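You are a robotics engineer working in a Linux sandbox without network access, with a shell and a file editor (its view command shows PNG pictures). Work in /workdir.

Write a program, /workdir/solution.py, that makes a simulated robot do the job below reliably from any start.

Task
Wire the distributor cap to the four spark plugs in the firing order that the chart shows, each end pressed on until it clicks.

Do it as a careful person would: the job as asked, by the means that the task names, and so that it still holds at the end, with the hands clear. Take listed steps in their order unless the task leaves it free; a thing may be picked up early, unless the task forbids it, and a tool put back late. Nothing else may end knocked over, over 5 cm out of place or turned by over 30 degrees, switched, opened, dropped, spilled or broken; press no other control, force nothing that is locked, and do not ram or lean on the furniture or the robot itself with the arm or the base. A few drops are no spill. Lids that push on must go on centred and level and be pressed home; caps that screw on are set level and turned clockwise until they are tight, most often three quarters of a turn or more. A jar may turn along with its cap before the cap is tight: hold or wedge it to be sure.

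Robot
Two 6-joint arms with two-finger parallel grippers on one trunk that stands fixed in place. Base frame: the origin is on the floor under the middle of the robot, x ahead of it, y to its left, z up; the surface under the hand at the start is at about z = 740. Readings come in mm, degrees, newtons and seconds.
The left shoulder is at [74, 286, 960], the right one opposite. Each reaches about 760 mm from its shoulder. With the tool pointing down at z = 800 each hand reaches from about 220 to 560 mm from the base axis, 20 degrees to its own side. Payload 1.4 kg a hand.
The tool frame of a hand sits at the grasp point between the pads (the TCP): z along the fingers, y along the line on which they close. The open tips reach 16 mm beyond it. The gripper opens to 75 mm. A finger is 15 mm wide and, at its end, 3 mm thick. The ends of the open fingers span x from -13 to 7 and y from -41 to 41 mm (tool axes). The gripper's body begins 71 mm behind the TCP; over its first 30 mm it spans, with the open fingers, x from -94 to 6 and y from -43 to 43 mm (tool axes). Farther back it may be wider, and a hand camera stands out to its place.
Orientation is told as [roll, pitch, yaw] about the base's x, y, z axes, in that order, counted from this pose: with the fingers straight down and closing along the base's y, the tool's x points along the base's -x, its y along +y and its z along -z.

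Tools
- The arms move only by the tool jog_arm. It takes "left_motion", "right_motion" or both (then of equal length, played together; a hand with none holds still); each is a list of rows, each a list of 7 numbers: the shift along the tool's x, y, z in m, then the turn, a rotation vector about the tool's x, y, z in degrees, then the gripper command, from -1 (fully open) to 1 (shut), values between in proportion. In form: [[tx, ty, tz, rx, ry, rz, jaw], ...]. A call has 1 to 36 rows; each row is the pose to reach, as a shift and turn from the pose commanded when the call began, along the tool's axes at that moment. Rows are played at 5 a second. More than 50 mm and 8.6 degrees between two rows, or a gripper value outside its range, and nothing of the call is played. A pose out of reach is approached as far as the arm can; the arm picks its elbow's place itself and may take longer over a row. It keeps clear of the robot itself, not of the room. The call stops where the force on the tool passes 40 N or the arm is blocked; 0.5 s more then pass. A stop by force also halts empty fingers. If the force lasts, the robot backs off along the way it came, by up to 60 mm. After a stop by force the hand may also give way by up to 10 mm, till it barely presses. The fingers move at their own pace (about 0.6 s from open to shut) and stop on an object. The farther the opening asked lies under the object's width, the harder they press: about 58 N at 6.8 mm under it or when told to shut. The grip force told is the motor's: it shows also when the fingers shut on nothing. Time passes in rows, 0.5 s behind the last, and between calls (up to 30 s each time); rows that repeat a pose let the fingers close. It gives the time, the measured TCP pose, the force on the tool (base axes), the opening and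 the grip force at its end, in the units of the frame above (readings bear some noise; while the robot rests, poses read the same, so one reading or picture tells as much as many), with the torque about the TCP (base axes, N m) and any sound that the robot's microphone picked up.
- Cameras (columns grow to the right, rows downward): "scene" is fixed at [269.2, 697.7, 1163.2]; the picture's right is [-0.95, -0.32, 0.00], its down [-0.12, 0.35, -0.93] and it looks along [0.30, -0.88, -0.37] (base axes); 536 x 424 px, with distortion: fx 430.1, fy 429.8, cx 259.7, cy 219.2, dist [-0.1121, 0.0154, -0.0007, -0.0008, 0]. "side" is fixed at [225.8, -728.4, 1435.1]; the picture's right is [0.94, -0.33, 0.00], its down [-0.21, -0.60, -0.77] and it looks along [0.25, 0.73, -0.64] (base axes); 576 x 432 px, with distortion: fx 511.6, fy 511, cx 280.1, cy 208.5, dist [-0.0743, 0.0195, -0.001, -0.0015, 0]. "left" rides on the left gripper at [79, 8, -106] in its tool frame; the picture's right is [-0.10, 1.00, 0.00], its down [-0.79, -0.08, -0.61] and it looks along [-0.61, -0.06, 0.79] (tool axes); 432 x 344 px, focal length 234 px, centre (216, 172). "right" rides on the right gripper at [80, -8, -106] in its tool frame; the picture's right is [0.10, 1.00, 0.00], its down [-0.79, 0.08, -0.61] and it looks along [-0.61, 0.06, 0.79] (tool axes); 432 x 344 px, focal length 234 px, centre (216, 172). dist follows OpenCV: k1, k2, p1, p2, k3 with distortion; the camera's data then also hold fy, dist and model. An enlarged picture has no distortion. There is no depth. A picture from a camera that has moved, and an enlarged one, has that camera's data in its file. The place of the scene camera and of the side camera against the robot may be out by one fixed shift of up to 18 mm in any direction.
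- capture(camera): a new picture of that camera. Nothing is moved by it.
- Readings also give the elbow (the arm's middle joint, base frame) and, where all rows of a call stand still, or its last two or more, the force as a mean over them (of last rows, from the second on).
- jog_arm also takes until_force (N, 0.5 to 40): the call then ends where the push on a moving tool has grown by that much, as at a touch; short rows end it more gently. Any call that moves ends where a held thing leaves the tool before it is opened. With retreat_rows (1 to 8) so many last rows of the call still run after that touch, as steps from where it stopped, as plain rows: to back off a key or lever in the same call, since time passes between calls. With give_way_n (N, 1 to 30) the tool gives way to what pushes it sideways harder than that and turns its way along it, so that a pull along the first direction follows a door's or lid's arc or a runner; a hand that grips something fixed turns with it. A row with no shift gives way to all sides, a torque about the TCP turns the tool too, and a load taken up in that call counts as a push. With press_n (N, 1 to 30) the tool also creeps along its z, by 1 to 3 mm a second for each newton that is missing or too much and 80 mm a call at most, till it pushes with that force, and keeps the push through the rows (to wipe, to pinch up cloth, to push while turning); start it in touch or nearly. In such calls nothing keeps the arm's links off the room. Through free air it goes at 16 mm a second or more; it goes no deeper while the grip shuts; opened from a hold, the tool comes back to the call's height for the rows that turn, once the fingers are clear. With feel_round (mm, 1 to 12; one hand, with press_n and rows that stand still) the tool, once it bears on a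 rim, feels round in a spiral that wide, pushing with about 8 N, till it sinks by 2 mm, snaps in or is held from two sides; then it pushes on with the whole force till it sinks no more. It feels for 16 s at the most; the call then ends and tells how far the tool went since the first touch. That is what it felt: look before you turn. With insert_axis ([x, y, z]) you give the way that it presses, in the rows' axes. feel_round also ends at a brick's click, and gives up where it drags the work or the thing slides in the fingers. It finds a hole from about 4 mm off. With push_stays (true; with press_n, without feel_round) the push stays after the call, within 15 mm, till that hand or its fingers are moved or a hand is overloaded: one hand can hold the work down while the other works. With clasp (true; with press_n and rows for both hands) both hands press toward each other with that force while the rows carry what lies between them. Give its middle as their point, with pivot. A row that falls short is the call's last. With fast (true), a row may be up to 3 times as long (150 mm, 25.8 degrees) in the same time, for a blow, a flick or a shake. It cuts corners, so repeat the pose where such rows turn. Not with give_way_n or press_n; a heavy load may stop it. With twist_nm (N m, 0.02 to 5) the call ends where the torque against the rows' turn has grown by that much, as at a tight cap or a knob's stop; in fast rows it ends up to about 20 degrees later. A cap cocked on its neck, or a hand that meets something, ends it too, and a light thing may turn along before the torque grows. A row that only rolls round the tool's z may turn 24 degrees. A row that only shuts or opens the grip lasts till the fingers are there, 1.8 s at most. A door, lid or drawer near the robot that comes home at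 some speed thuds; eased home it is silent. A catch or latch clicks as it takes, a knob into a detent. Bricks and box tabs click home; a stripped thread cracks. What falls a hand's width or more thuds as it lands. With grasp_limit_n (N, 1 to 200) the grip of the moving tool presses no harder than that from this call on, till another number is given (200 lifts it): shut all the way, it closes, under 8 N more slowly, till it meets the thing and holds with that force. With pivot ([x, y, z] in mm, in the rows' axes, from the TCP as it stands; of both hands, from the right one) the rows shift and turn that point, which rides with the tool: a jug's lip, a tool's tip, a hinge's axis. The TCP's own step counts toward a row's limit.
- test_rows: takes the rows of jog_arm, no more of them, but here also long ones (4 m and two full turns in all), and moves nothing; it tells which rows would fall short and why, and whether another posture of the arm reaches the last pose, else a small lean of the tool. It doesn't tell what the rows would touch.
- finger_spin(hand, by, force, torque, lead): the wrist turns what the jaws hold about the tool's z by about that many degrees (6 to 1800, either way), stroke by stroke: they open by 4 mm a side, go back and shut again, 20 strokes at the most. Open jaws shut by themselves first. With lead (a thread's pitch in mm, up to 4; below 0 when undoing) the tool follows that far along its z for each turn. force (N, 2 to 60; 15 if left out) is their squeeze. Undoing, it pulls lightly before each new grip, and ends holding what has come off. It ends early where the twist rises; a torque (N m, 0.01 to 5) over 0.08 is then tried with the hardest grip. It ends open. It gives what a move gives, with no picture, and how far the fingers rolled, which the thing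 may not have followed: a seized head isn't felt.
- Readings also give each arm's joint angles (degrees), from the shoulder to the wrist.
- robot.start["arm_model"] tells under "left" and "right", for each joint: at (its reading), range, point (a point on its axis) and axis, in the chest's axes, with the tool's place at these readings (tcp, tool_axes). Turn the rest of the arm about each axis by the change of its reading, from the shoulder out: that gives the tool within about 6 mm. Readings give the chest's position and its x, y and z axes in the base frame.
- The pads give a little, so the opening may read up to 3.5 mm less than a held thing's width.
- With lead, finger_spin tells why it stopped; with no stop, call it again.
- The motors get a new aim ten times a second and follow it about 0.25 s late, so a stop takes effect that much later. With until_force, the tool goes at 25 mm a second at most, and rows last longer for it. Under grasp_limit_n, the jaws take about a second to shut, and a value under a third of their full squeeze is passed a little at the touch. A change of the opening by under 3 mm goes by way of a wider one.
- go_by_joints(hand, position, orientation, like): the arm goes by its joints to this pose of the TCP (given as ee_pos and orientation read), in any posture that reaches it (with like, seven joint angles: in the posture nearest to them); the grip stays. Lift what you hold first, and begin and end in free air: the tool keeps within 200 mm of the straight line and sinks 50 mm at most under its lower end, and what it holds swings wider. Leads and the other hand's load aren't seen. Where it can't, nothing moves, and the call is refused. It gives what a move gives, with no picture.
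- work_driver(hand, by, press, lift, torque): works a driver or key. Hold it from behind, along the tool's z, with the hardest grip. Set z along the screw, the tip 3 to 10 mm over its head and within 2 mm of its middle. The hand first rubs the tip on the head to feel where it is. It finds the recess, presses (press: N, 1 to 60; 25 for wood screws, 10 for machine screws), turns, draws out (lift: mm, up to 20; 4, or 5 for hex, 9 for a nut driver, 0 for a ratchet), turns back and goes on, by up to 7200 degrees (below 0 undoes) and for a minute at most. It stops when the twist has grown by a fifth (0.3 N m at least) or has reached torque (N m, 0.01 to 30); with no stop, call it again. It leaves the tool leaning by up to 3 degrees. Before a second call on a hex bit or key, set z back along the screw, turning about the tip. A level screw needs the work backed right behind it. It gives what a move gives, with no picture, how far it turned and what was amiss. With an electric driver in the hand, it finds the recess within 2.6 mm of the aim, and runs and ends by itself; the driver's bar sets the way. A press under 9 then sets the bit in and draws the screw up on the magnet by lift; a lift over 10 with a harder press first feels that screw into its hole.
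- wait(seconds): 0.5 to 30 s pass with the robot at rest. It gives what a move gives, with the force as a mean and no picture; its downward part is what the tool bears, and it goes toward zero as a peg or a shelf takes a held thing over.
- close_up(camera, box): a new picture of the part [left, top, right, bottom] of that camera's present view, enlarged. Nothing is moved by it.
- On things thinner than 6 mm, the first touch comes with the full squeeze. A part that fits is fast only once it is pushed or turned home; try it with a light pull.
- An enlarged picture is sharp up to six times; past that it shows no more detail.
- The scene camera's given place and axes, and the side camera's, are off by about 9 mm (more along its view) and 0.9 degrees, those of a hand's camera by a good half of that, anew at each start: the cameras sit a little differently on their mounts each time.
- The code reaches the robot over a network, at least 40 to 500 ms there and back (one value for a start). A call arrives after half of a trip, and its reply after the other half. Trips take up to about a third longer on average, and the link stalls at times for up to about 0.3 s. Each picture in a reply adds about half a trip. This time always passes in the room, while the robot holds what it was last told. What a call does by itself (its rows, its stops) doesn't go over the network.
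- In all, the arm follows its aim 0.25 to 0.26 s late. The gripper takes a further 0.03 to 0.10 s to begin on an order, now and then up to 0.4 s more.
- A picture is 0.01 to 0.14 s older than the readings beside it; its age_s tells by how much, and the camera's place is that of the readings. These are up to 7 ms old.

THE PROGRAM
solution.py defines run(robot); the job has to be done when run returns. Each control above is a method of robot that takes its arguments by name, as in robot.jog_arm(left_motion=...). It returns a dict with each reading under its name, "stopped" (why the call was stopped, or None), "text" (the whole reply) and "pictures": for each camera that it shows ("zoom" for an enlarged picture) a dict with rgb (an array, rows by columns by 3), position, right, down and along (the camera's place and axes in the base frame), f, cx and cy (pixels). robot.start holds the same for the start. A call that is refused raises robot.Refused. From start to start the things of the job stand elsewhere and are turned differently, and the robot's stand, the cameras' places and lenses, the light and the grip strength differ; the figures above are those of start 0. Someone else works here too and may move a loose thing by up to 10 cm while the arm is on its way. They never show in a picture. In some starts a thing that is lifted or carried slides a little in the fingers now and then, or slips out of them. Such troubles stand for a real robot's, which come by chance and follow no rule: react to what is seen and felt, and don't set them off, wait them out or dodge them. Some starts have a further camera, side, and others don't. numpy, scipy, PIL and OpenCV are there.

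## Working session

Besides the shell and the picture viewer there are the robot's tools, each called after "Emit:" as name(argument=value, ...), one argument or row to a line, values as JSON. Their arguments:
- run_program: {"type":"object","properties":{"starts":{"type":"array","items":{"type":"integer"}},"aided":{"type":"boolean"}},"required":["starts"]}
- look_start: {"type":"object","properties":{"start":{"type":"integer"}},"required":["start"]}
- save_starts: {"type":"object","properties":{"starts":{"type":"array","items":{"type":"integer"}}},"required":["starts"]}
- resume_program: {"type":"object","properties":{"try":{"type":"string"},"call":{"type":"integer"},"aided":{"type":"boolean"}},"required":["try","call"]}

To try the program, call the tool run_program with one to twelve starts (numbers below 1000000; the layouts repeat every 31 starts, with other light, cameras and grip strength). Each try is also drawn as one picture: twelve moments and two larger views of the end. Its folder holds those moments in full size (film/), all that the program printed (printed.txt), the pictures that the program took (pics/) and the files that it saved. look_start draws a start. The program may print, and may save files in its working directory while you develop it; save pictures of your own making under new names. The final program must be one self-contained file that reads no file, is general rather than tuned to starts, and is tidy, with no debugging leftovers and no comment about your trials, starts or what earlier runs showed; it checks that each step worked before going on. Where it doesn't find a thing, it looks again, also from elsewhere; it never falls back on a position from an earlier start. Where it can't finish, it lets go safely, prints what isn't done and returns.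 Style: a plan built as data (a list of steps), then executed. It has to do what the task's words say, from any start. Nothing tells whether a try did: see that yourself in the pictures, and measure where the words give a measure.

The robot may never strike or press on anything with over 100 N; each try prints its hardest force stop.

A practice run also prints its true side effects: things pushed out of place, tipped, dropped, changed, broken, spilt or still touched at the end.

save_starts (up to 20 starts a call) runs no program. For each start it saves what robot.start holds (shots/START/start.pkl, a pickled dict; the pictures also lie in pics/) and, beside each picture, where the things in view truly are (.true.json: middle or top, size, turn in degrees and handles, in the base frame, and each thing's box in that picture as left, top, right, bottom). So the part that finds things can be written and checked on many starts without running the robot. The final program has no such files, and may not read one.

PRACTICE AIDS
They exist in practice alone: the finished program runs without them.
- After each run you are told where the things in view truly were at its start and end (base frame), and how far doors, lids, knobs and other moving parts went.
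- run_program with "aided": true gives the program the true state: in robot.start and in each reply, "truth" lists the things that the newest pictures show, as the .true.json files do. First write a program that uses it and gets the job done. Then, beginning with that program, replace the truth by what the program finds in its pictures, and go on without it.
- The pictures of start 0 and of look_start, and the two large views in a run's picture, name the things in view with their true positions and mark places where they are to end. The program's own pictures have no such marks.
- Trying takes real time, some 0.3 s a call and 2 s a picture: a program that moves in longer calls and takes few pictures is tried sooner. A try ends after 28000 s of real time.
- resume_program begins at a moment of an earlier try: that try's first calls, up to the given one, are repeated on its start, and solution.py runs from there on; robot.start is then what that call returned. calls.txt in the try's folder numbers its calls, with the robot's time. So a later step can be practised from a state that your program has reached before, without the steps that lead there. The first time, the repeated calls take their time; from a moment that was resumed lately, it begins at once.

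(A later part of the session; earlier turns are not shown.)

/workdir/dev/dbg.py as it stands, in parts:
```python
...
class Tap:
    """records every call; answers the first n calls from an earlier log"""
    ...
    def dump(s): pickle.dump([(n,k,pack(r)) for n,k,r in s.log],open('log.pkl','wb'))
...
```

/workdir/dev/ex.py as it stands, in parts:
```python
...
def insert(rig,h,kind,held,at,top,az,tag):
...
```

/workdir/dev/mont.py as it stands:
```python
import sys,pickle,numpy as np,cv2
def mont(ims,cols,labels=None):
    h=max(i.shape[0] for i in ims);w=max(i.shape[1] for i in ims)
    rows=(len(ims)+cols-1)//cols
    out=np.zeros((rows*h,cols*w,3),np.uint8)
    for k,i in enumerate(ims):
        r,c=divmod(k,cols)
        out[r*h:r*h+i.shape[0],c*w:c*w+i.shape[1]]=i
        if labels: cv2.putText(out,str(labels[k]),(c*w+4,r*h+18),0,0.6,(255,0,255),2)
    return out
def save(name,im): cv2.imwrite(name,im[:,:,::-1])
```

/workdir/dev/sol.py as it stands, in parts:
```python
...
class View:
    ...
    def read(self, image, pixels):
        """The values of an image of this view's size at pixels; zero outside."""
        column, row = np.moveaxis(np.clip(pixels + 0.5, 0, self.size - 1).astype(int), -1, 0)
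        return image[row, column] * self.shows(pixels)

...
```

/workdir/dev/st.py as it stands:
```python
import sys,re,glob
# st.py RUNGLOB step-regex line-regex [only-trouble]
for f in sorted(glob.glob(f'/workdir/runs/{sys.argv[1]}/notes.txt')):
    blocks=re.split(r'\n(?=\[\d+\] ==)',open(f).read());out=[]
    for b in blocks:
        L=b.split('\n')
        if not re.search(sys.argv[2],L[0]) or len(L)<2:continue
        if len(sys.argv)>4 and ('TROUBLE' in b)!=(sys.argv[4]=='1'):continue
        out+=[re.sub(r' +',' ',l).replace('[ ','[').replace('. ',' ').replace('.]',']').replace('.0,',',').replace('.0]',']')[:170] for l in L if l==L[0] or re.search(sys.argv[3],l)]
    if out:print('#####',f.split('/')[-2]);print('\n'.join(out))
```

View /workdir/view/a.png

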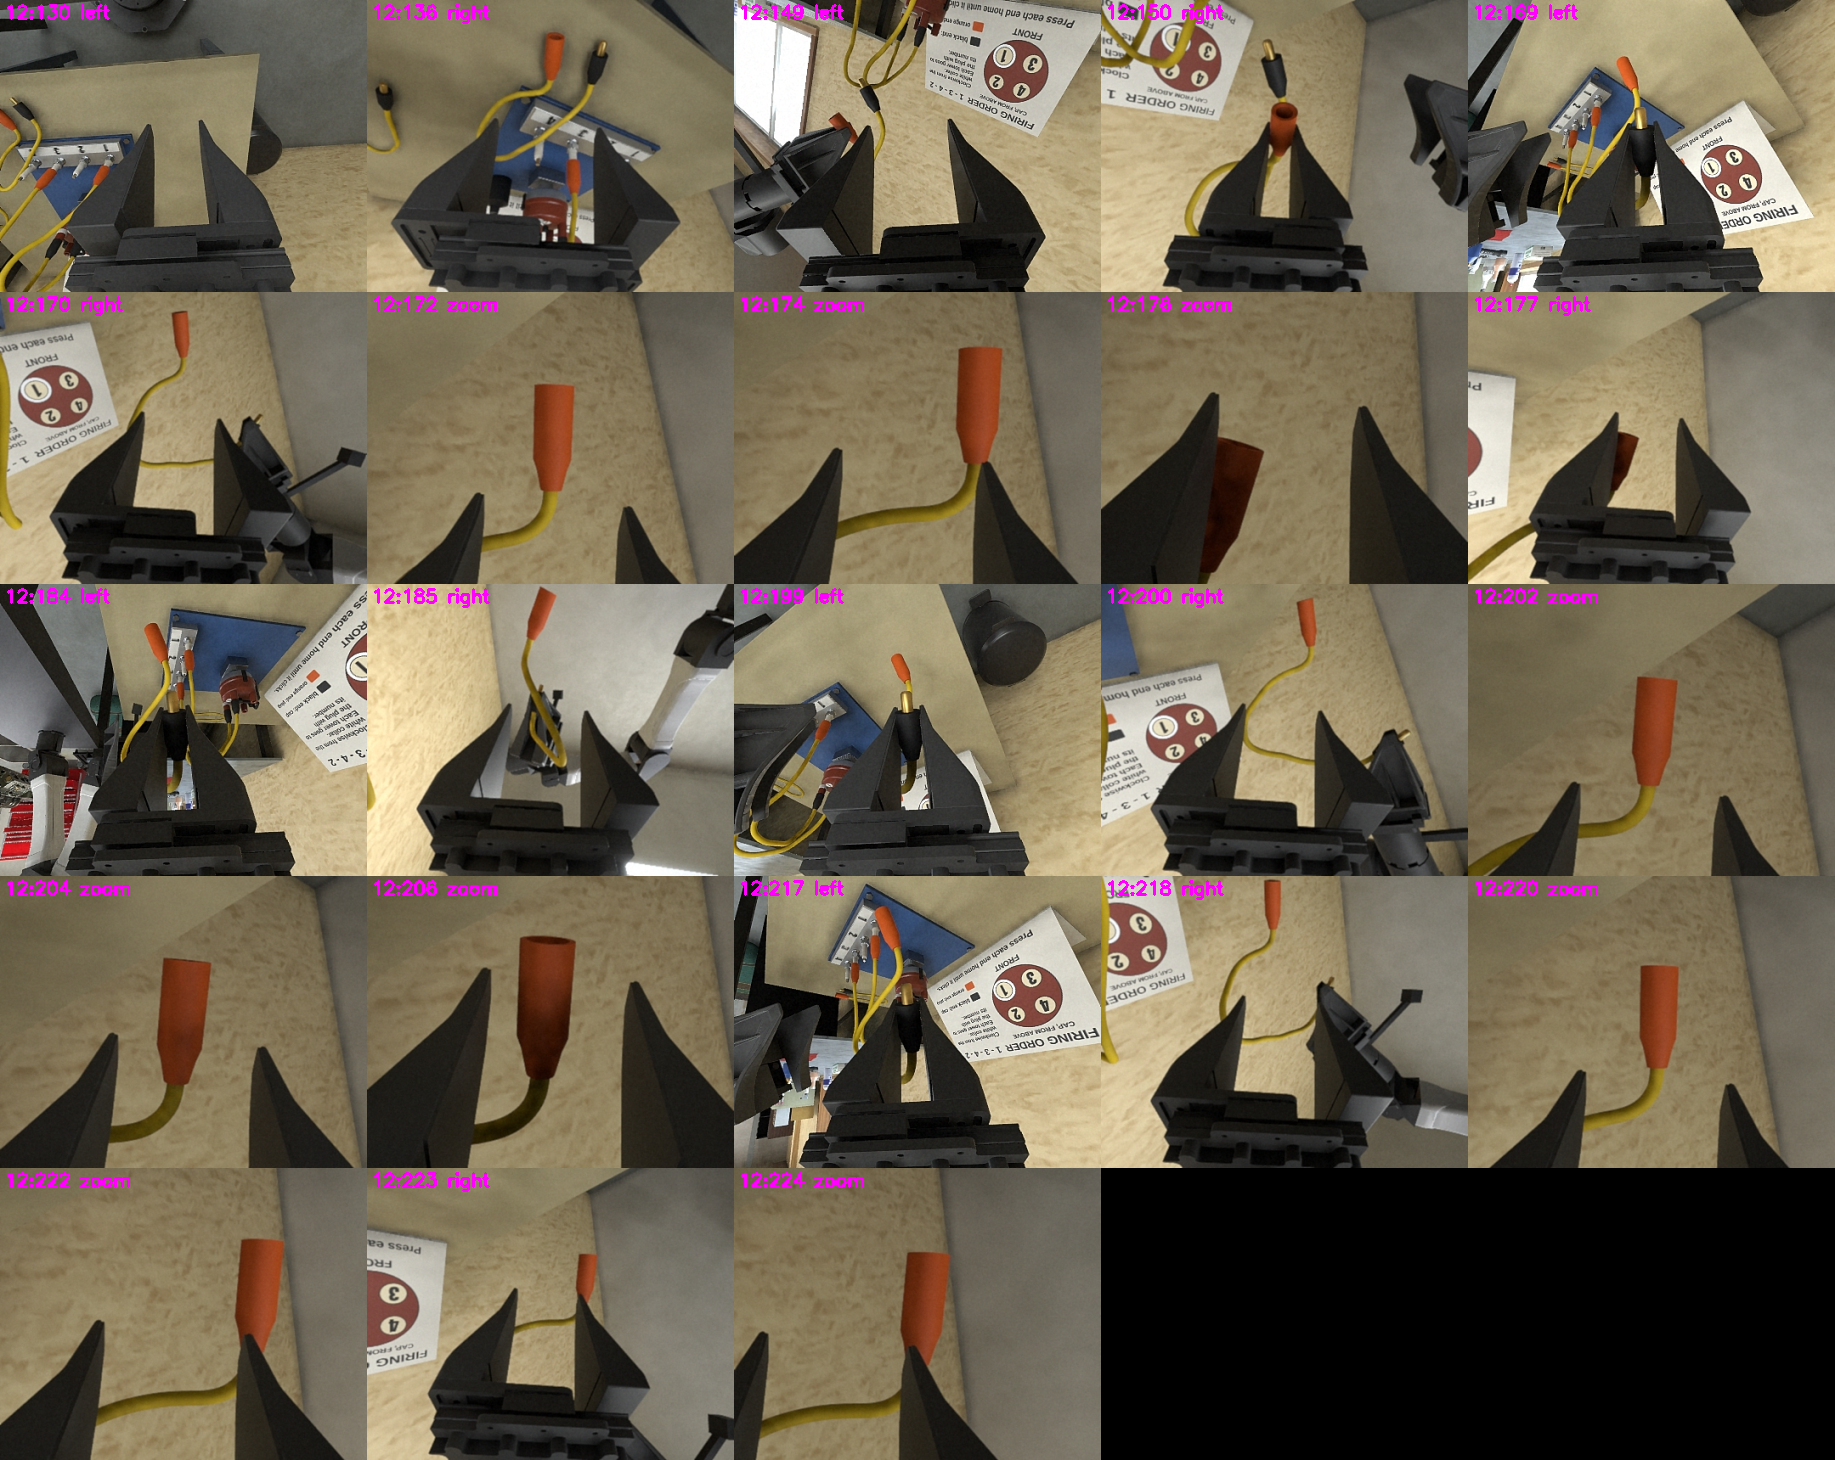

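```bash
cd /workdir; export OMP_NUM_THREADS=1; python3 dev/st.py '022_start12' "\(2" 'chose|shut|width|found|TROUBLE|!!|held|room|look_cl' | cut -c1-150 | head -120
```

```text
##### 022_start12
[421] == pick_up (2,) t 659.6
[436] chose left orange [-115.1 210.6 9.2] heading -8 cost 2.5
[438] room [10.5 25 ]
[440] locate look_closely 0.77 step [0.8 0.8 1.2 -0.3 0.2 -0 ] at [439.7 146.8 746.5] axis [1, -0.01, -0]
[444] shut left orange middle in tool [-2.8 13.7 18.3]
[445] width 0.0 slant 78
[445] TROUBLE pick_up (2,) the left hand does not hold the orange end
[447] == pick_up (2,) t 691.4
[453] chose left orange [-118.5 205.5 7.9] heading 3 cost 2.5
[455] room [10.5 25 ]
[459] locate look_closely 0.94 step [-3 -2 -0.7 0.7 5 0 ] at [435.2 136.1 749.7] axis [0.99, 0.05, -0.09]
[463] shut left orange middle in tool [-0.8 8.3 6.3]
[464] width 16.6 slant 78
[466] == share (2,) t 714.4
[471] TROUBLE share (2,) the hanging black end was not seen
[474] == share (2,) t 737.7
[479] found [271.2 188 997 ] [0.69, -0.21, 0.69]
[479] TROUBLE share (2,) there is no room to take the hanging end
[482] == share (2,) t 759.1
[487] found [414.5 274.4 859.6] [0.52, -0.26, 0.81]
[491] TROUBLE share (2,) the hanging black end was not seen
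[494] == share (2,) t 787.4
[499] found [341.7 200.5 987.2] [0.68, -0.35, 0.65]
[501] locate look_closely 0.9 step [2.3 -0.7 1.3 -5.2 -0.7 -0 ] at [343.6 198.7 986.3] axis [0.71, -0.26, 0.66]
[503] locate look_closely 0.84 step [-0.2 -1.2 -0.7 -0.1 -0.1 0 ] at [342.6 197.8 986 ] axis [0.71, -0.26, 0.66]
[505] locate look_closely 0.81 step [-1.6 -0.6 -1.5 -0.2 0.1 -0 ] at [340.3 198 986.2] axis [0.71, -0.26, 0.65]
[505] shut right black middle in tool [0.2 2.8 1 ]
[506] width 15.7 slant 79
[515] found [325.8 29.2 933.9] [0.23, 0.13, 0.96]
[517] locate look_closely 0.9 step [1.9 -11.9 6 -2.9 -0.6 0 ] at [334.4 20.3 939.3] axis [0.2, 0.17, 0.97]
[519] locate look_closely 0.05 step [3.4 2.5 -1.3 -0.7 1.2 -0 ] at [335.1 24.1 937.2] axis [0.21, 0.19, 0.96]
[520] TROUBLE share (2,) the orange end is not seen well from close by
[523] == share (2,) t 841.2
[528] found [313.9 -103.4 988.3] [0.09, 0.46, 0.89]
[530] locate look_closely 0.8 step [-8.5 -0.3 0.9 -1.7 -1.2 0 ] at [312.7 -110.4 993 ] axis [0.05, 0.44, 0.89]
[532] locate look_closely 0.6 step [0.1 0.7 -0.3 0.5 -1.5 -0 ] at [312.1 -110.3 992.7] axis [0.06, 0.42, 0.91]
[535] locate look_closely 0.54 step [-3 -0.5 1.3 1.2 -1.9 -0 ] at [312.2 -112.6 995.1] axis [0.08, 0.39, 0.92]
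[537] locate look_closely 0.51 step [8.4 3.8 -5.3 1.1 -1.4 -0 ] at [312.9 -114.8 996.4] axis [0.08, 0.39, 0.92]
[537] shut left orange middle in tool [-3.5 -1.3 3.3]
[538] width 16.6 slant 71
[538] == carry (2,) t 862.7
[542] == line_up (2, 'black') t 872.2
[544] held [-0.5 0 0.7] slant 79 tip [-0.6 0.1 25.3] true ([575, -91, 920], 1) bearing 86
[544] == line_up (2, 'orange') t 872.2
[546] held [-3.9 -0.2 1.5] slant 83 tip [2.2 -4 35.6] true ([419, -44, 879], 15) bearing -22
[546] TROUBLE line_up (2, 'orange') the orange end sits badly in the left hand
[550] == share (2,) t 880.0
[559] found [325.8 32.5 927.3] [0.23, 0.12, 0.97]
[561] locate look_closely 0.94 step [4.9 -14.8 4.3 -3 0.4 0 ] at [337.7 21.8 930.2] axis [0.21, 0.17, 0.96]
[563] locate look_closely 0.04 step [0.6 -1 -1.3 0.1 -0.2 -0 ] at [338.4 21.1 928.8] axis [0.21, 0.16, 0.96]
[564] TROUBLE share (2,) the orange end is not seen well from close by
[567] == share (2,) t 911.0
[572] found [320.3 -98.4 991.7] [0.12, 0.44, 0.89]
[574] locate look_closely 0.77 step [-2.8 0.3 0.6 -4.4 -1.8 -0 ] at [319.3 -100.5 993.5] axis [0.03, 0.43, 0.9]
[576] locate look_closely 0.56 step [1.5 1.3 -0.5 1.4 -0.6 -0 ] at [318.2 -99.2 992.4] axis [0.06, 0.42, 0.91]
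[579] locate look_closely 0.55 step [-5.7 -1.6 2.3 0.4 -1.8 0 ] at [319.1 -103.6 996.9] axis [0.06, 0.39, 0.92]
[581] locate look_closely 0.56 step [7 3.7 -5.1 -0 -1 0 ] at [319.3 -104.1 997.5] axis [0.05, 0.41, 0.91]
[583] locate look_closely 0.55 step [1.1 0.5 -0.2 1.4 -1.7 -0 ] at [319 -103.1 996.8] axis [0.07, 0.37, 0.92]
[585] locate look_closely 0.56 step [16.6 5.3 -4.1 1.6 -2.1 -0 ] at [318.9 -102.8 996.6] axis [0.08, 0.37, 0.93]
[585] shut left orange middle in tool [-3.2 -2.6 -2.5]
[586] width 15.7 slant 71
[586] == carry (2,) t 935.7
[590] == line_up (2, 'black') t 945.2
[592] held [0.2 -0 -0.2] slant 80 tip [-1.9 -0.6 26 ] true ([575, -90, 921], 0) bearing 86
[592] == line_up (2, 'orange') t 945.2
[594] held [-1.6 -0.2 -7.5] slant 85 tip [-3.9 -2.5 34.8] true ([415, -41, 878], 14) bearing -22
[594] TROUBLE line_up (2, 'orange') the orange end sits badly in the left hand
[598] == share (2,) t 953.1
[607] found [326 25.2 928.8] [0.21, 0.13, 0.97]
[609] locate look_closely 0.98 step [4.7 -13.4 3.3 -2.7 -0.8 0 ] at [337.5 16.6 930.9] axis [0.17, 0.16, 0.97]
[611] locate look_closely 0.05 step [1.2 -2.7 -6.2 -0 0.1 0 ] at [339.2 14.3 924.7] axis [0.17, 0.17, 0.97]
[612] TROUBLE share (2,) the orange end is not seen well from close by
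[615] == share (2,) t 984.7
[620] found [319 -97.7 984.1] [0.1, 0.25, 0.96]
[622] locate look_closely 0.88 step [-6.2 -0.9 3.1 -0.8 0.2 -0 ] at [317.7 -102.7 988.8] axis [0.09, 0.26, 0.96]
[624] locate look_closely 0.79 step [0.5 0.6 -0.3 -0.1 -0.2 0 ] at [317.3 -102.1 988.4] axis [0.09, 0.26, 0.96]
[626] locate look_closely 0.87 step [-1.6 -0 1.4 3.6 -4.8 0 ] at [316.9 -103.2 990.2] axis [0.12, 0.16, 0.98]
[626] shut left orange middle in tool [-2 0.1 0.8]
[627] width 16.6 slant 75
[636] found [325.7 24.8 933.2] [0.19, 0.1, 0.98]
[638] locate look_closely 0.95 step [8.2 -13.2 5.4 -3.5 1.2 0 ] at [339.8 17.2 936.8] axis [0.18, 0.17, 0.97]
[640] locate look_closely 0.06 step [1.6 -3.5 -8 0.1 -0.3 -0 ] at [341.7 14.2 928.6] axis [0.18, 0.16, 0.97]
[641] TROUBLE share (2,) the orange end is not seen well from close by
[644] == share (2,) t 1035.0
[649] found [319.8 -100.8 986.1] [0.1, 0.25, 0.96]
[651] locate look_closely 0.86 step [-3.5 1 1 -0.4 -0.5 0 ] at [317.6 -103.2 988 ] axis [0.09, 0.25, 0.96]
[653] locate look_closely 0.77 step [0 0.9 0.3 -0 0.2 0 ] at [316.8 -102.8 988.2] axis [0.09, 0.25, 0.96]
[655] locate look_closely 0.86 step [0.1 -1.5 0.6 2.9 -5.2 0 ] at [318.3 -103.1 988.8] axis [0.11, 0.15, 0.98]
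[655] shut left orange middle in tool [-2.8 1 0.3]
[656] width 16.6 slant 75
[665] found [327 25.7 936.1] [0.2, 0.13, 0.97]
[667] locate look_closely 0.91 step [3.7 -11.5 3.7 -2.7 0.2 0 ] at [336.7 18.1 938.9] axis [0.18, 0.17, 0.97]
[669] locate look_closely 0.06 step [1.8 -4 -10.4 -0 -0.3 -0 ] at [338.7 14.6 928.4] axis [0.18, 0.17, 0.97]
[670] TROUBLE share (2,) the orange end is not seen well from close by
[673] == share (2,) t 1084.4
[678] found [320.8 -103.7 982.8] [0.08, 0.21, 0.97]
[680] locate look_closely 0.86 step [1 3.9 -0.6 1 -1.1 -0 ] at [317.5 -101.3 982 ] axis [0.09, 0.18, 0.98]
[682] locate look_closely 0.84 step [-0.4 0.1 0.4 -1 1.5 0 ] at [317.3 -101.5 982.4] axis [0.09, 0.21, 0.97]
[684] locate look_closely 0.87 step [0.4 0.7 0.9 2.8 -4.1 -0 ] at [316.8 -100.7 983.2] axis [0.1, 0.13, 0.99]
[684] shut left orange middle in tool [-3.8 -1.2 -0.6]
[685] width 16.8 slant 73
[685] == carry (2,) t 1103.6
[689] == line_up (2, 'black') t 1112.5
[691] held [1.6 1 -2 ] slant 80 tip [-1.5 2 25.8] true ([575, -90, 922], 1) bearing 86
[691] == line_up (2, 'orange') t 1112.5
[693] held [-2.1 -0.2 -1.4] slant 76 tip [3.2 -2.1 30.3] true ([420, -43, 874], 3) bearing -22
[693] TROUBLE line_up (2, 'orange') the orange end sits badly in the left hand
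[697] == share (2,) t 1120.4
[706] found [328.4 29.3 924.7] [0.19, 0.13, 0.97]
[708] locate look_closely 0.91 step [10.6 -18.5 6.6 -2.3 -0.6 0 ] at [348.4 20.4 928.7] axis [0.16, 0.16, 0.97]
[710] locate look_closely 0.04 step [-3.7 -0.2 1.1 0.1 -0.6 -0 ] at [346.1 17.9 930.6] axis [0.15, 0.15, 0.98]
[711] TROUBLE share (2,) the orange end is not seen well from close by
[714] == share (2,) t 1150.8
[719] found [320.9 -108.5 982.3] [0.06, 0.42, 0.9]
[721] locate look_closely 0.72 step [-1.4 0.9 0.5 -3.7 -1.6 -0 ] at [319.8 -109.4 983.4] axis [-0.01, 0.41, 0.91]
[723] locate look_closely 0.61 step [1.7 1.5 -0.7 1.4 -0.7 -0 ] at [318.3 -108.1 982 ] axis [0.01, 0.4, 0.92]
[726] locate look_closely 0.52 step [-5.3 -1.4 2 0.3 -1.9 0 ] at [319.4 -112.2 985.9] axis [0.02, 0.37, 0.93]
[727] shut left orange middle in tool [-3.1 -0.6 4.4]
[728] width 16.6 slant 71
```

```bash
cd /workdir; export OMP_NUM_THREADS=1; cat > dev/snap.py <<'EOF'
# snap.py RUN call,call : replays a run offline with the code it used and saves the job's state at the steps that begin at these calls
import sys,types,pickle,copy;sys.path.insert(0,'/workdir/dev')
from dbg import Tap
run=sys.argv[1];want=sorted(int(x) for x in sys.argv[2].split(','))
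m=types.ModuleType('old');exec(open(f'/workdir/runs/{run}/sol_used.txt').read(),m.__dict__)
rob=Tap(None,run,want[-1]+1)
def state(job):
    r=job.rig
    return dict(state=r.state,doubt=r.doubt,openings=r.openings,aims=r.aims,holds={h:tuple(v) for h,v in job.holds.items()},wired=job.wired,boards=job.boards,bearings=job.bearings,ways=job.ways,failed_picks=job.failed_picks)
def wrapit(name):
    old=getattr(m.Job,name)
    def f(job,*a):
        k=len(rob.log)-1
        if k in want:
            pickle.dump(state(job),open(f'/workdir/runs/{run}/state{k}.pkl','wb'));print('saved',k,name,a,list(job.holds),flush=True);want.remove(k)
            if not want:sys.exit()
        r=old(job,*a)
        if name=='let_go' and rob.old[len(rob.log):][:0]:pass
        return r
    setattr(m.Job,name,f)
for s in('pick_up','share','carry','present','take_hanging_end'):wrapit(s)
m.run(rob)
EOF
for a in "022_start12 128,145,165,264,447,466,512" ; do time python3 dev/snap.py $a; done 2>&1 | tail -22; grep -n "minimise \[\S* *\S* *\S* *\S* *\S* *\S* *\S*\] cost" runs/022_start12/notes.txt | sed -n '4,12p' | cut -c1-100
```

```text
  File "<string>", line 1539, in run
  File "<string>", line 1525, in execute
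  File "/workdir/dev/snap.py", line 17, in f
    r=old(job,*a)
  File "<string>", line 1247, in share
  File "/workdir/dev/snap.py", line 17, in f
    r=old(job,*a)
  File "<string>", line 1285, in take_hanging_end
  File "/workdir/dev/snap.py", line 17, in f
    r=old(job,*a)
  File "<string>", line 1273, in present
  File "<string>", line 1302, in find_hanging_end
  File "<string>", line 769, in look
  File "<string>", line 671, in call
  File "/workdir/dev/dbg.py", line 43, in g
    if s._r is None: raise StopIteration
                     ^^^^^^^^^^^^^^^^^^^
StopIteration

real	2m11.603s
user	2m9.354s
sys	0m0.314s
100:[93]   minimise [-195.  290.  271.   51.  -40.   80.   68.] cost 0.13 -> 0.13 0.5s
162:[145]   minimise [-192.   71.  303.   51.   44.  -77.   73.] cost 11197.18 -> 0.09 0.6s
163:[145]   minimise [ 1. -6. -1.  2. -0. -0.] cost 1.43 -> 0.01 0.9s
174:[150]   minimise [-227.   67.  321.   59.   30.  -81.   71.] cost 100.95 -> 1.57 0.5s
183:[154]   minimise [-237.   68.  321.   60.   29. -100.   74.] cost 2.96 -> 0.44 0.5s
189:[165]   minimise [-196.  292.  281.   52.  -41.   81.   68.] cost 0.27 -> 0.12 0.7s
190:[165]   minimise [11. -6.  9.  5. -6. -3.] cost 8.83 -> 0.09 0.9s
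197:[170]   minimise [-196.  292.  281.   52.  -42.   87.   67.] cost 0.13 -> 0.07 0.4s
203:[178]   minimise [10. -7.  1.  4. -0.  3.] cost 17.47 -> 0.05 0.8s
```

```bash
cd /workdir; export OMP_NUM_THREADS=1; for s in 24 25 15; do python3 dev/st.py "022_start$s" "(pick_up|share)" 'chose|width|found|TROUBLE|!!' | cut -c1-140; done; grep -n -B3 -A3 "!! stop" runs/022_start7/notes.txt runs/022_start12/notes.txt | grep -v "blocked" | grep "!! stop" | cut -c1-200
```

```text
##### 022_start24
[19] == pick_up (1,) t 23.7
[25] chose left orange [-195.3 262.1 9.8] heading 34 cost 0.0
[32] width 16.6 slant 62
[34] == share (1,) t 43.8
[39] found [432.9 162.5 897.2] [0.28, -0.38, 0.88]
[46] width 15.5 slant 74
[71] == pick_up (3,) t 97.6
[77] chose right orange [-223.8 -229.2 7.5] heading -27 cost 0.0
[86] width 16.7 slant 62
[88] == share (3,) t 120.5
[93] found [353.3 -9.7 948.3] [0.18, 0.41, 0.89]
[100] width 15.7 slant 73
[126] == pick_up (4,) t 177.4
[132] chose left black [-225.1 168.1 7.8] heading -21 cost 6.5
[142] width 15.4 slant 105
[144] == share (4,) t 201.7
[149] found [369.3 146.6 982.9] [0.17, -0.4, 0.9]
[159] TROUBLE share (4,) the hanging orange end did not come between the fingers
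[162] == share (4,) t 229.5
[167] found [343.7 161.7 1024.8] [-0.07, -0.4, 0.91]
[176] width 16.7 slant 66
[185] found [434.9 53.7 862.5] [0.42, 0.26, 0.87]
[192] width 15.5 slant 75
[217] == pick_up (2,) t 312.8
[223] chose right black [-58.3 -244.9 8.4] heading 28 cost 2.5
[233] width 15.7 slant 90
[235] == share (2,) t 337.7
[240] found [430.5 75.4 924.1] [0.22, 0.34, 0.91]
[247] width 16.6 slant 70
[256] found [368.5 156.7 962.4] [0.17, -0.43, 0.89]
[263] width 14.9 slant 75
##### 022_start25
[19] == pick_up (1,) t 24.1
[25] chose left orange [-101.5 244.3 8.2] heading -8 cost 0.8
[34] width 16.5 slant 71
[36] == share (1,) t 45.2
[41] found [359 116.5 942 ] [0.2, -0.43, 0.88]
[48] width 15.6 slant 74
[81] == pick_up (3,) t 109.5
[87] chose right orange [-114.2 -319.2 7.5] heading 19 cost 0.0
[96] width 16.7 slant 62
[98] == share (3,) t 133.8
[103] found [329.1 26.4 927.2] [0.31, 0.27, 0.91]
[110] width 15.4 slant 74
[135] == pick_up (4,) t 193.4
[141] chose right orange [-217.4 -193.5 6.4] heading 25 cost 0.8
[149] width 16.5 slant 70
[151] == share (4,) t 216.6
[156] found [348.7 -18.1 941.8] [0.38, 0.3, 0.87]
[160] found [273 4.4 845.6] [-0.13, -0.34, 0.93]
[164] TROUBLE share (4,) the black end is not seen well from close by
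[167] == share (4,) t 251.4
[172] found [291.6 -88.6 1010.2] [-0.15, 0.36, 0.92]
[179] width 15.2 slant 73
[204] == pick_up (2,) t 310.6
[219] chose left orange [-238 113.4 7.1] heading -33 cost 18.8
[227] width 16.5 slant 90
[229] == share (2,) t 345.0
[234] found [351.9 170 961.8] [0.19, -0.64, 0.75]
[238] found [355.6 169.9 968.4] [0.24, -0.61, 0.75]
[245] width 15.6 slant 77
[254] found [308.8 41.8 915.7] [0.22, 0.13, 0.97]
[264] TROUBLE share (2,) the hanging orange end did not come between the fingers
[267] == share (2,) t 411.1
[272] found [245.5 -58.4 965.7] [-0.01, 0.25, 0.97]
[282] TROUBLE share (2,) the hanging orange end did not come between the fingers
[285] == share (2,) t 439.7
[290] found [315.1 70.7 876.1] [0.34, 0.05, 0.94]
[299] width 16.0 slant 68
##### 022_start15
[19] == pick_up (1,) t 25.4
[25] chose left orange [-202.3 281.8 7.8] heading -32 cost 0.0
[33] width 16.3 slant 62
[35] == share (1,) t 45.9
[40] found [328.3 161.1 924.6] [0.25, -0.43, 0.87]
[47] width 15.6 slant 73
[72] == pick_up (3,) t 100.8
[78] chose right orange [-246 -155.8 9.8] heading 9 cost 3.0
[87] width 16.7 slant 78
[89] == share (3,) t 125.2
[94] found [313.9 58 940.8] [-0.12, 0.87, 0.49]
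[95] !! short ('8', "the arm would meet the robot's body", '27.0') {'right_motion': 17, 'left_motion': 17}
[95] TROUBLE share (3,) the arm would meet the robot's body
[98] == share (3,) t 149.9
[103] found [273.2 -72.2 1037.5] [-0.11, 0.37, 0.92]
[110] width 15.6 slant 72
[119] found [328.9 244.6 907.3] [0.26, -0.26, 0.93]
[126] width 16.7 slant 70
[151] == pick_up (4,) t 241.2
[157] chose left black [-99.8 220.1 7.2] heading 33 cost 0.0
[165] width 15.6 slant 62
[167] == share (4,) t 265.7
[172] found [291.7 197 923.5] [0.3, -0.29, 0.91]
[179] width 16.7 slant 69
[205] == pick_up (2,) t 325.1
[211] chose right black [-175.1 -279.4 7.9] heading -24 cost 7.3
[218] width 15.6 slant 89
[220] == share (2,) t 347.2
[225] found [326.2 86 925.9] [0.25, 0.34, 0.91]
[232] width 16.3 slant 69
[241] found [275 220.7 984.6] [0.28, -0.38, 0.88]
[248] width 15.6 slant 73
runs/022_start7/notes.txt:233:[191]   !! stopped in row 3 (left hand): the force on the tool passed its limit at 40 N (the readings are from after the stop); the commanded pose is now the measured one
runs/022_start12/notes.txt:874:[788]   !! stopped in row 11 (right hand): the force on the tool passed its limit at 40 N (the readings are from after the stop); the commanded pose is now the measured 
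```

```bash
cd /workdir; export OMP_NUM_THREADS=1; ls runs/022_start12/state*; sed -n 222,240p runs/022_start7/notes.txt | cut -c1-170; sed -n 868,880p runs/022_start12/notes.txt | cut -c1-170; grep -n "^\[5[01][0-9]\]" runs/022_start12/notes.txt | cut -c1-130 | head -24;  grep "^\[2[45][0-9]\]" runs/022_start25/notes.txt | cut -c1-130 | head; grep "^\[1[45][0-9]\]" runs/022_start24/notes.txt | cut -c1-130 | head -24
```

```text
runs/022_start12/state128.pkl
runs/022_start12/state145.pkl
runs/022_start12/state165.pkl
runs/022_start12/state264.pkl
runs/022_start12/state447.pkl
runs/022_start12/state466.pkl
[179]   ends orange [([-122.0, 186.0, 10.0], 0.63)]
[180]   ends black []
[180]   ends orange [([68.0, 124.0, 10.0], 0.58)]
[182]   ends black [([-107.0, 201.0, 10.0], 0.72)]
[182]   ends orange [([-115.0, 185.0, 9.0], 0.89)]
[183]   ends black []
[183]   ends orange []
[183]   chose left orange [-115.2  185.     9. ] heading -29 cost 5.0
[185]   ends orange [([-119.0, 184.0, 9.0], 0.84)]
[185]   room [10.5 25. ]
[187]   locate look_closely 0.97 step [ 2.  -0.8  1.7 -0.2  1.1 -0. ] at [330.5 119.2 746.4] axis [0.89, -0.46, -0.0]
[191]   !! stopped in row 3 (left hand): the force on the tool passed its limit at 40 N (the readings are from after the stop); the commanded pose is now the measured one
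[191]   shut left orange middle in tool [0.5 8.7 6.1]
[192]   width 16.5 slant 90
[194] == share (2,) t 278.7
[194]   minimise [-208.  314.  306.   53.  -55.  111.   77.] cost 33.44 -> 0.25 0.6s
[195]   minimise [ -5.  -1.   3.  -4.   7.   5.   6. -12. -11.  -6.  -2.   0.] cost 69.08 -> 0.13 1.2s
[197]   expect [307.5 225.2 949.5] [0.32, -0.29, 0.9] true [('b', [304.0, 232.0, 960.0], 27), ('o', [236.0, 250.0, 1048.0], 53)]
[198]   locate find_hanging_end 0.86 step [ 13.7 -11.7  -9.3   3.    1.1   0. ] at [308.8 231.2 952. ] axis [0.02, -0.05, 1.0]
[778]   minimise [-196.   64.  288.   52.   53.  -86.   68.] cost 120.33 -> 0.11 0.5s
[780]   locate look_closely 0.95 step [  7.7 -17.4   6.7  -3.3   0.8   0. ] at [349.8  21.8 931.5] axis [0.16, 0.18, 0.97]
[782]   locate look_closely 0.06 step [ 5.4 -2.9 -9.6 -0.3  1.1 -0. ] at [354.   22.  920.9] axis [0.17, 0.2, 0.97]
[783] TROUBLE share (2,) the orange end is not seen well from close by
[783] == give_up () t 1260.0
[786]   minimise [ -7. -18.  -7.   1.   3.  -0.   3.  -3.  -0.  -2.  -0.  -1.] cost 26.83 -> 0.13 1.3s
[788]   !! stopped in row 11 (right hand): the force on the tool passed its limit at 40 N (the readings are from after the stop); the commanded pose is now the measured o
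[793] END t 1283.0
600:[501]   locate look_closely 0.9 step [ 2.3 -0.7  1.3 -5.2 -0.7 -0. ] at [343.6 198.7 986.3] axis [0.71, -0.26, 0.66]
601:[503]   locate look_closely 0.84 step [-0.2 -1.2 -0.7 -0.1 -0.1  0. ] at [342.6 197.8 986. ] axis [0.71, -0.26, 0.66]
602:[505]   locate look_closely 0.81 step [-1.6 -0.6 -1.5 -0.2  0.1 -0. ] at [340.3 198.  986.2] axis [0.71, -0.26, 0.65]
603:[505]   shut right black middle in tool [0.2 2.8 1. ]
604:[506]   width 15.7 slant 79
605:[510]   minimise [-195.   64.  285.   52.   53.  -74.   68.] cost 21.32 -> 0.12 0.7s
606:[510]   minimise [ 2. -1.  0.  1. -1.  0.] cost 0.14 -> 0.0 0.9s
607:[513]   expect [379.6  77.7 912.9] [0.22, 0.42, 0.88] true [('b', [357.0, 1.0, 1025.0], 51), ('o', [324.0, 31.0, 937.0], 15)]
608:[514]   locate find_hanging_end 0.93 step [ 2.2  8.   3.4  4.2  4.6 -0. ] at [325.5  29.5 933.9] axis [0.15, 0.21, 0.97]
609:[515]   locate find_hanging_end 0.92 step [-9.3 -3.8  9.5  7.3 -8.8 -0. ] at [328.   34.  931.6] axis [0.25, 0.17, 0.95]
610:[515]   tri [325.8  29.2 933.9] [0.23, 0.13, 0.96] tilt 15 miss 4.1
611:[515]   found [325.8  29.2 933.9] [0.23, 0.13, 0.96]
612:[515]   minimise [-194.   63.  285.   52.   51.  -86.   68.] cost 168.97 -> 0.11 0.5s
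613:[517]   locate look_closely 0.9 step [  1.9 -11.9   6.   -2.9  -0.6   0. ] at [334.4  20.3 939.3] axis [0.2, 0.17, 0.97]
614:[519]   locate look_closely 0.05 step [ 3.4  2.5 -1.3 -0.7  1.2 -0. ] at [335.1  24.1 937.2] axis [0.21, 0.19, 0.96]
[240]   locate look_closely 0.93 step [-1.3 -0.7 15.3 -0.8 -0.2 -0. ] at [358.3 161.2 980.8] axis [0.25, -0.61, 0.75]
[242]   locate look_closely 0.92 step [ 0.4 -1.1 -1.3 -0.4 -0.3 -0. ] at [357.  161.3 979.5] axis [0.26, -0.6, 0.76]
[244]   locate look_closely 0.88 step [ 0.1 -0.2 -0.2  0.3  0.2 -0. ] at [356.8 161.2 979.3] axis [0.25, -0.6, 0.76]
[244]   shut right black middle in tool [-2.7  1.4  0.5]
[245]   width 15.6 slant 77
[249]   minimise [-193.   88.  279.   53.   21.  -82.   68.] cost 513.38 -> 0.13 0.7s
[249]   minimise [ 2. -1. -1. -0. -2.  0.] cost 0.1 -> 0.0 0.9s
[252]   expect [343.9  23.9 934.2] [0.35, 0.24, 0.91] true [('b', [309.0, -27.0, 1020.0], 51), ('o', [316.0, 48.0, 920.0], 15)]
[253]   locate find_hanging_end 0.77 step [  9.  -10.    7.9   1.4  -1.9  -0. ] at [310.2  38.1 915.6] axis [0.34, -0.23, 0.91]
[254]   locate find_hanging_end 0.97 step [-8.4 -1.1  7.1  4.7 -7.5 -0. ] at [316.9  45.3 921.7] axis [0.28, 0.19, 0.94]
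[141]   shut left black middle in tool [2.3 0.4 7.1]
[142]   width 15.4 slant 105
[144] == share (4,) t 201.7
[144]   minimise [-196.  270.  281.   52.  -50.   81.   68.] cost 0.2 -> 0.09 0.6s
[145]   minimise [ 0. -3.  2.  1.  0.  3.  1. -2.  3.  2. -1.  0.] cost 1.15 -> 0.01 1.3s
[147]   expect [377.4 124.7 926.2] [0.19, -0.38, 0.9] true [('b', [354.0, 202.0, 1022.0], 52), ('o', [352.0, 156.0, 987.0], 35)]
[148]   locate find_hanging_end 0.88 step [20.6  3.2  6.4 -3.6  3.1 -0. ] at [369.3 146.6 982.9] axis [0.2, -0.45, 0.87]
[149]   locate find_hanging_end 0.41 step [-0.9  4.4  3.1 -0.5  5.5 -0. ] at [ 433.5  196.9 1009.2] axis [0.29, -0.48, 0.83]
[149]   tri [368.7 147.7 983.2] [0.24, -0.53, 0.82] tilt 35 miss 32.9
[149]   found [369.3 146.6 982.9] [0.17, -0.4, 0.9]
[149]   minimise [-196.  270.  281.   55.  -50.   96.   69.] cost 0.63 -> 0.28 0.5s
[151]   locate look_closely 0.86 step [-3.9  2.   2.9 -0.8  9.4 -0. ] at [370.2 149.5 987.2] axis [0.24, -0.52, 0.82]
[153]   locate look_closely 0.95 step [ 0.7 -2.1  0.9  2.7  1.2 -0. ] at [368.7 147.6 987.6] axis [0.2, -0.55, 0.81]
[155]   locate look_closely 0.84 step [-2.9  5.7 -0.4  0.7  0.2  0. ] at [373.1 152.  989. ] axis [0.19, -0.56, 0.8]
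[157]   locate look_closely 0.83 step [-2.3  6.   1.8 -0.3 -0.9 -0. ] at [378.5 154.7 991.9] axis [0.19, -0.55, 0.81]
[159]   locate look_closely 0.82 step [-4.   6.5  1.4  1.2 -0.5  0. ] at [383.7 159.2 995.4] axis [0.17, -0.55, 0.82]
[159] TROUBLE share (4,) the hanging orange end did not come between the fingers
[159] == recover () t 221.6
```

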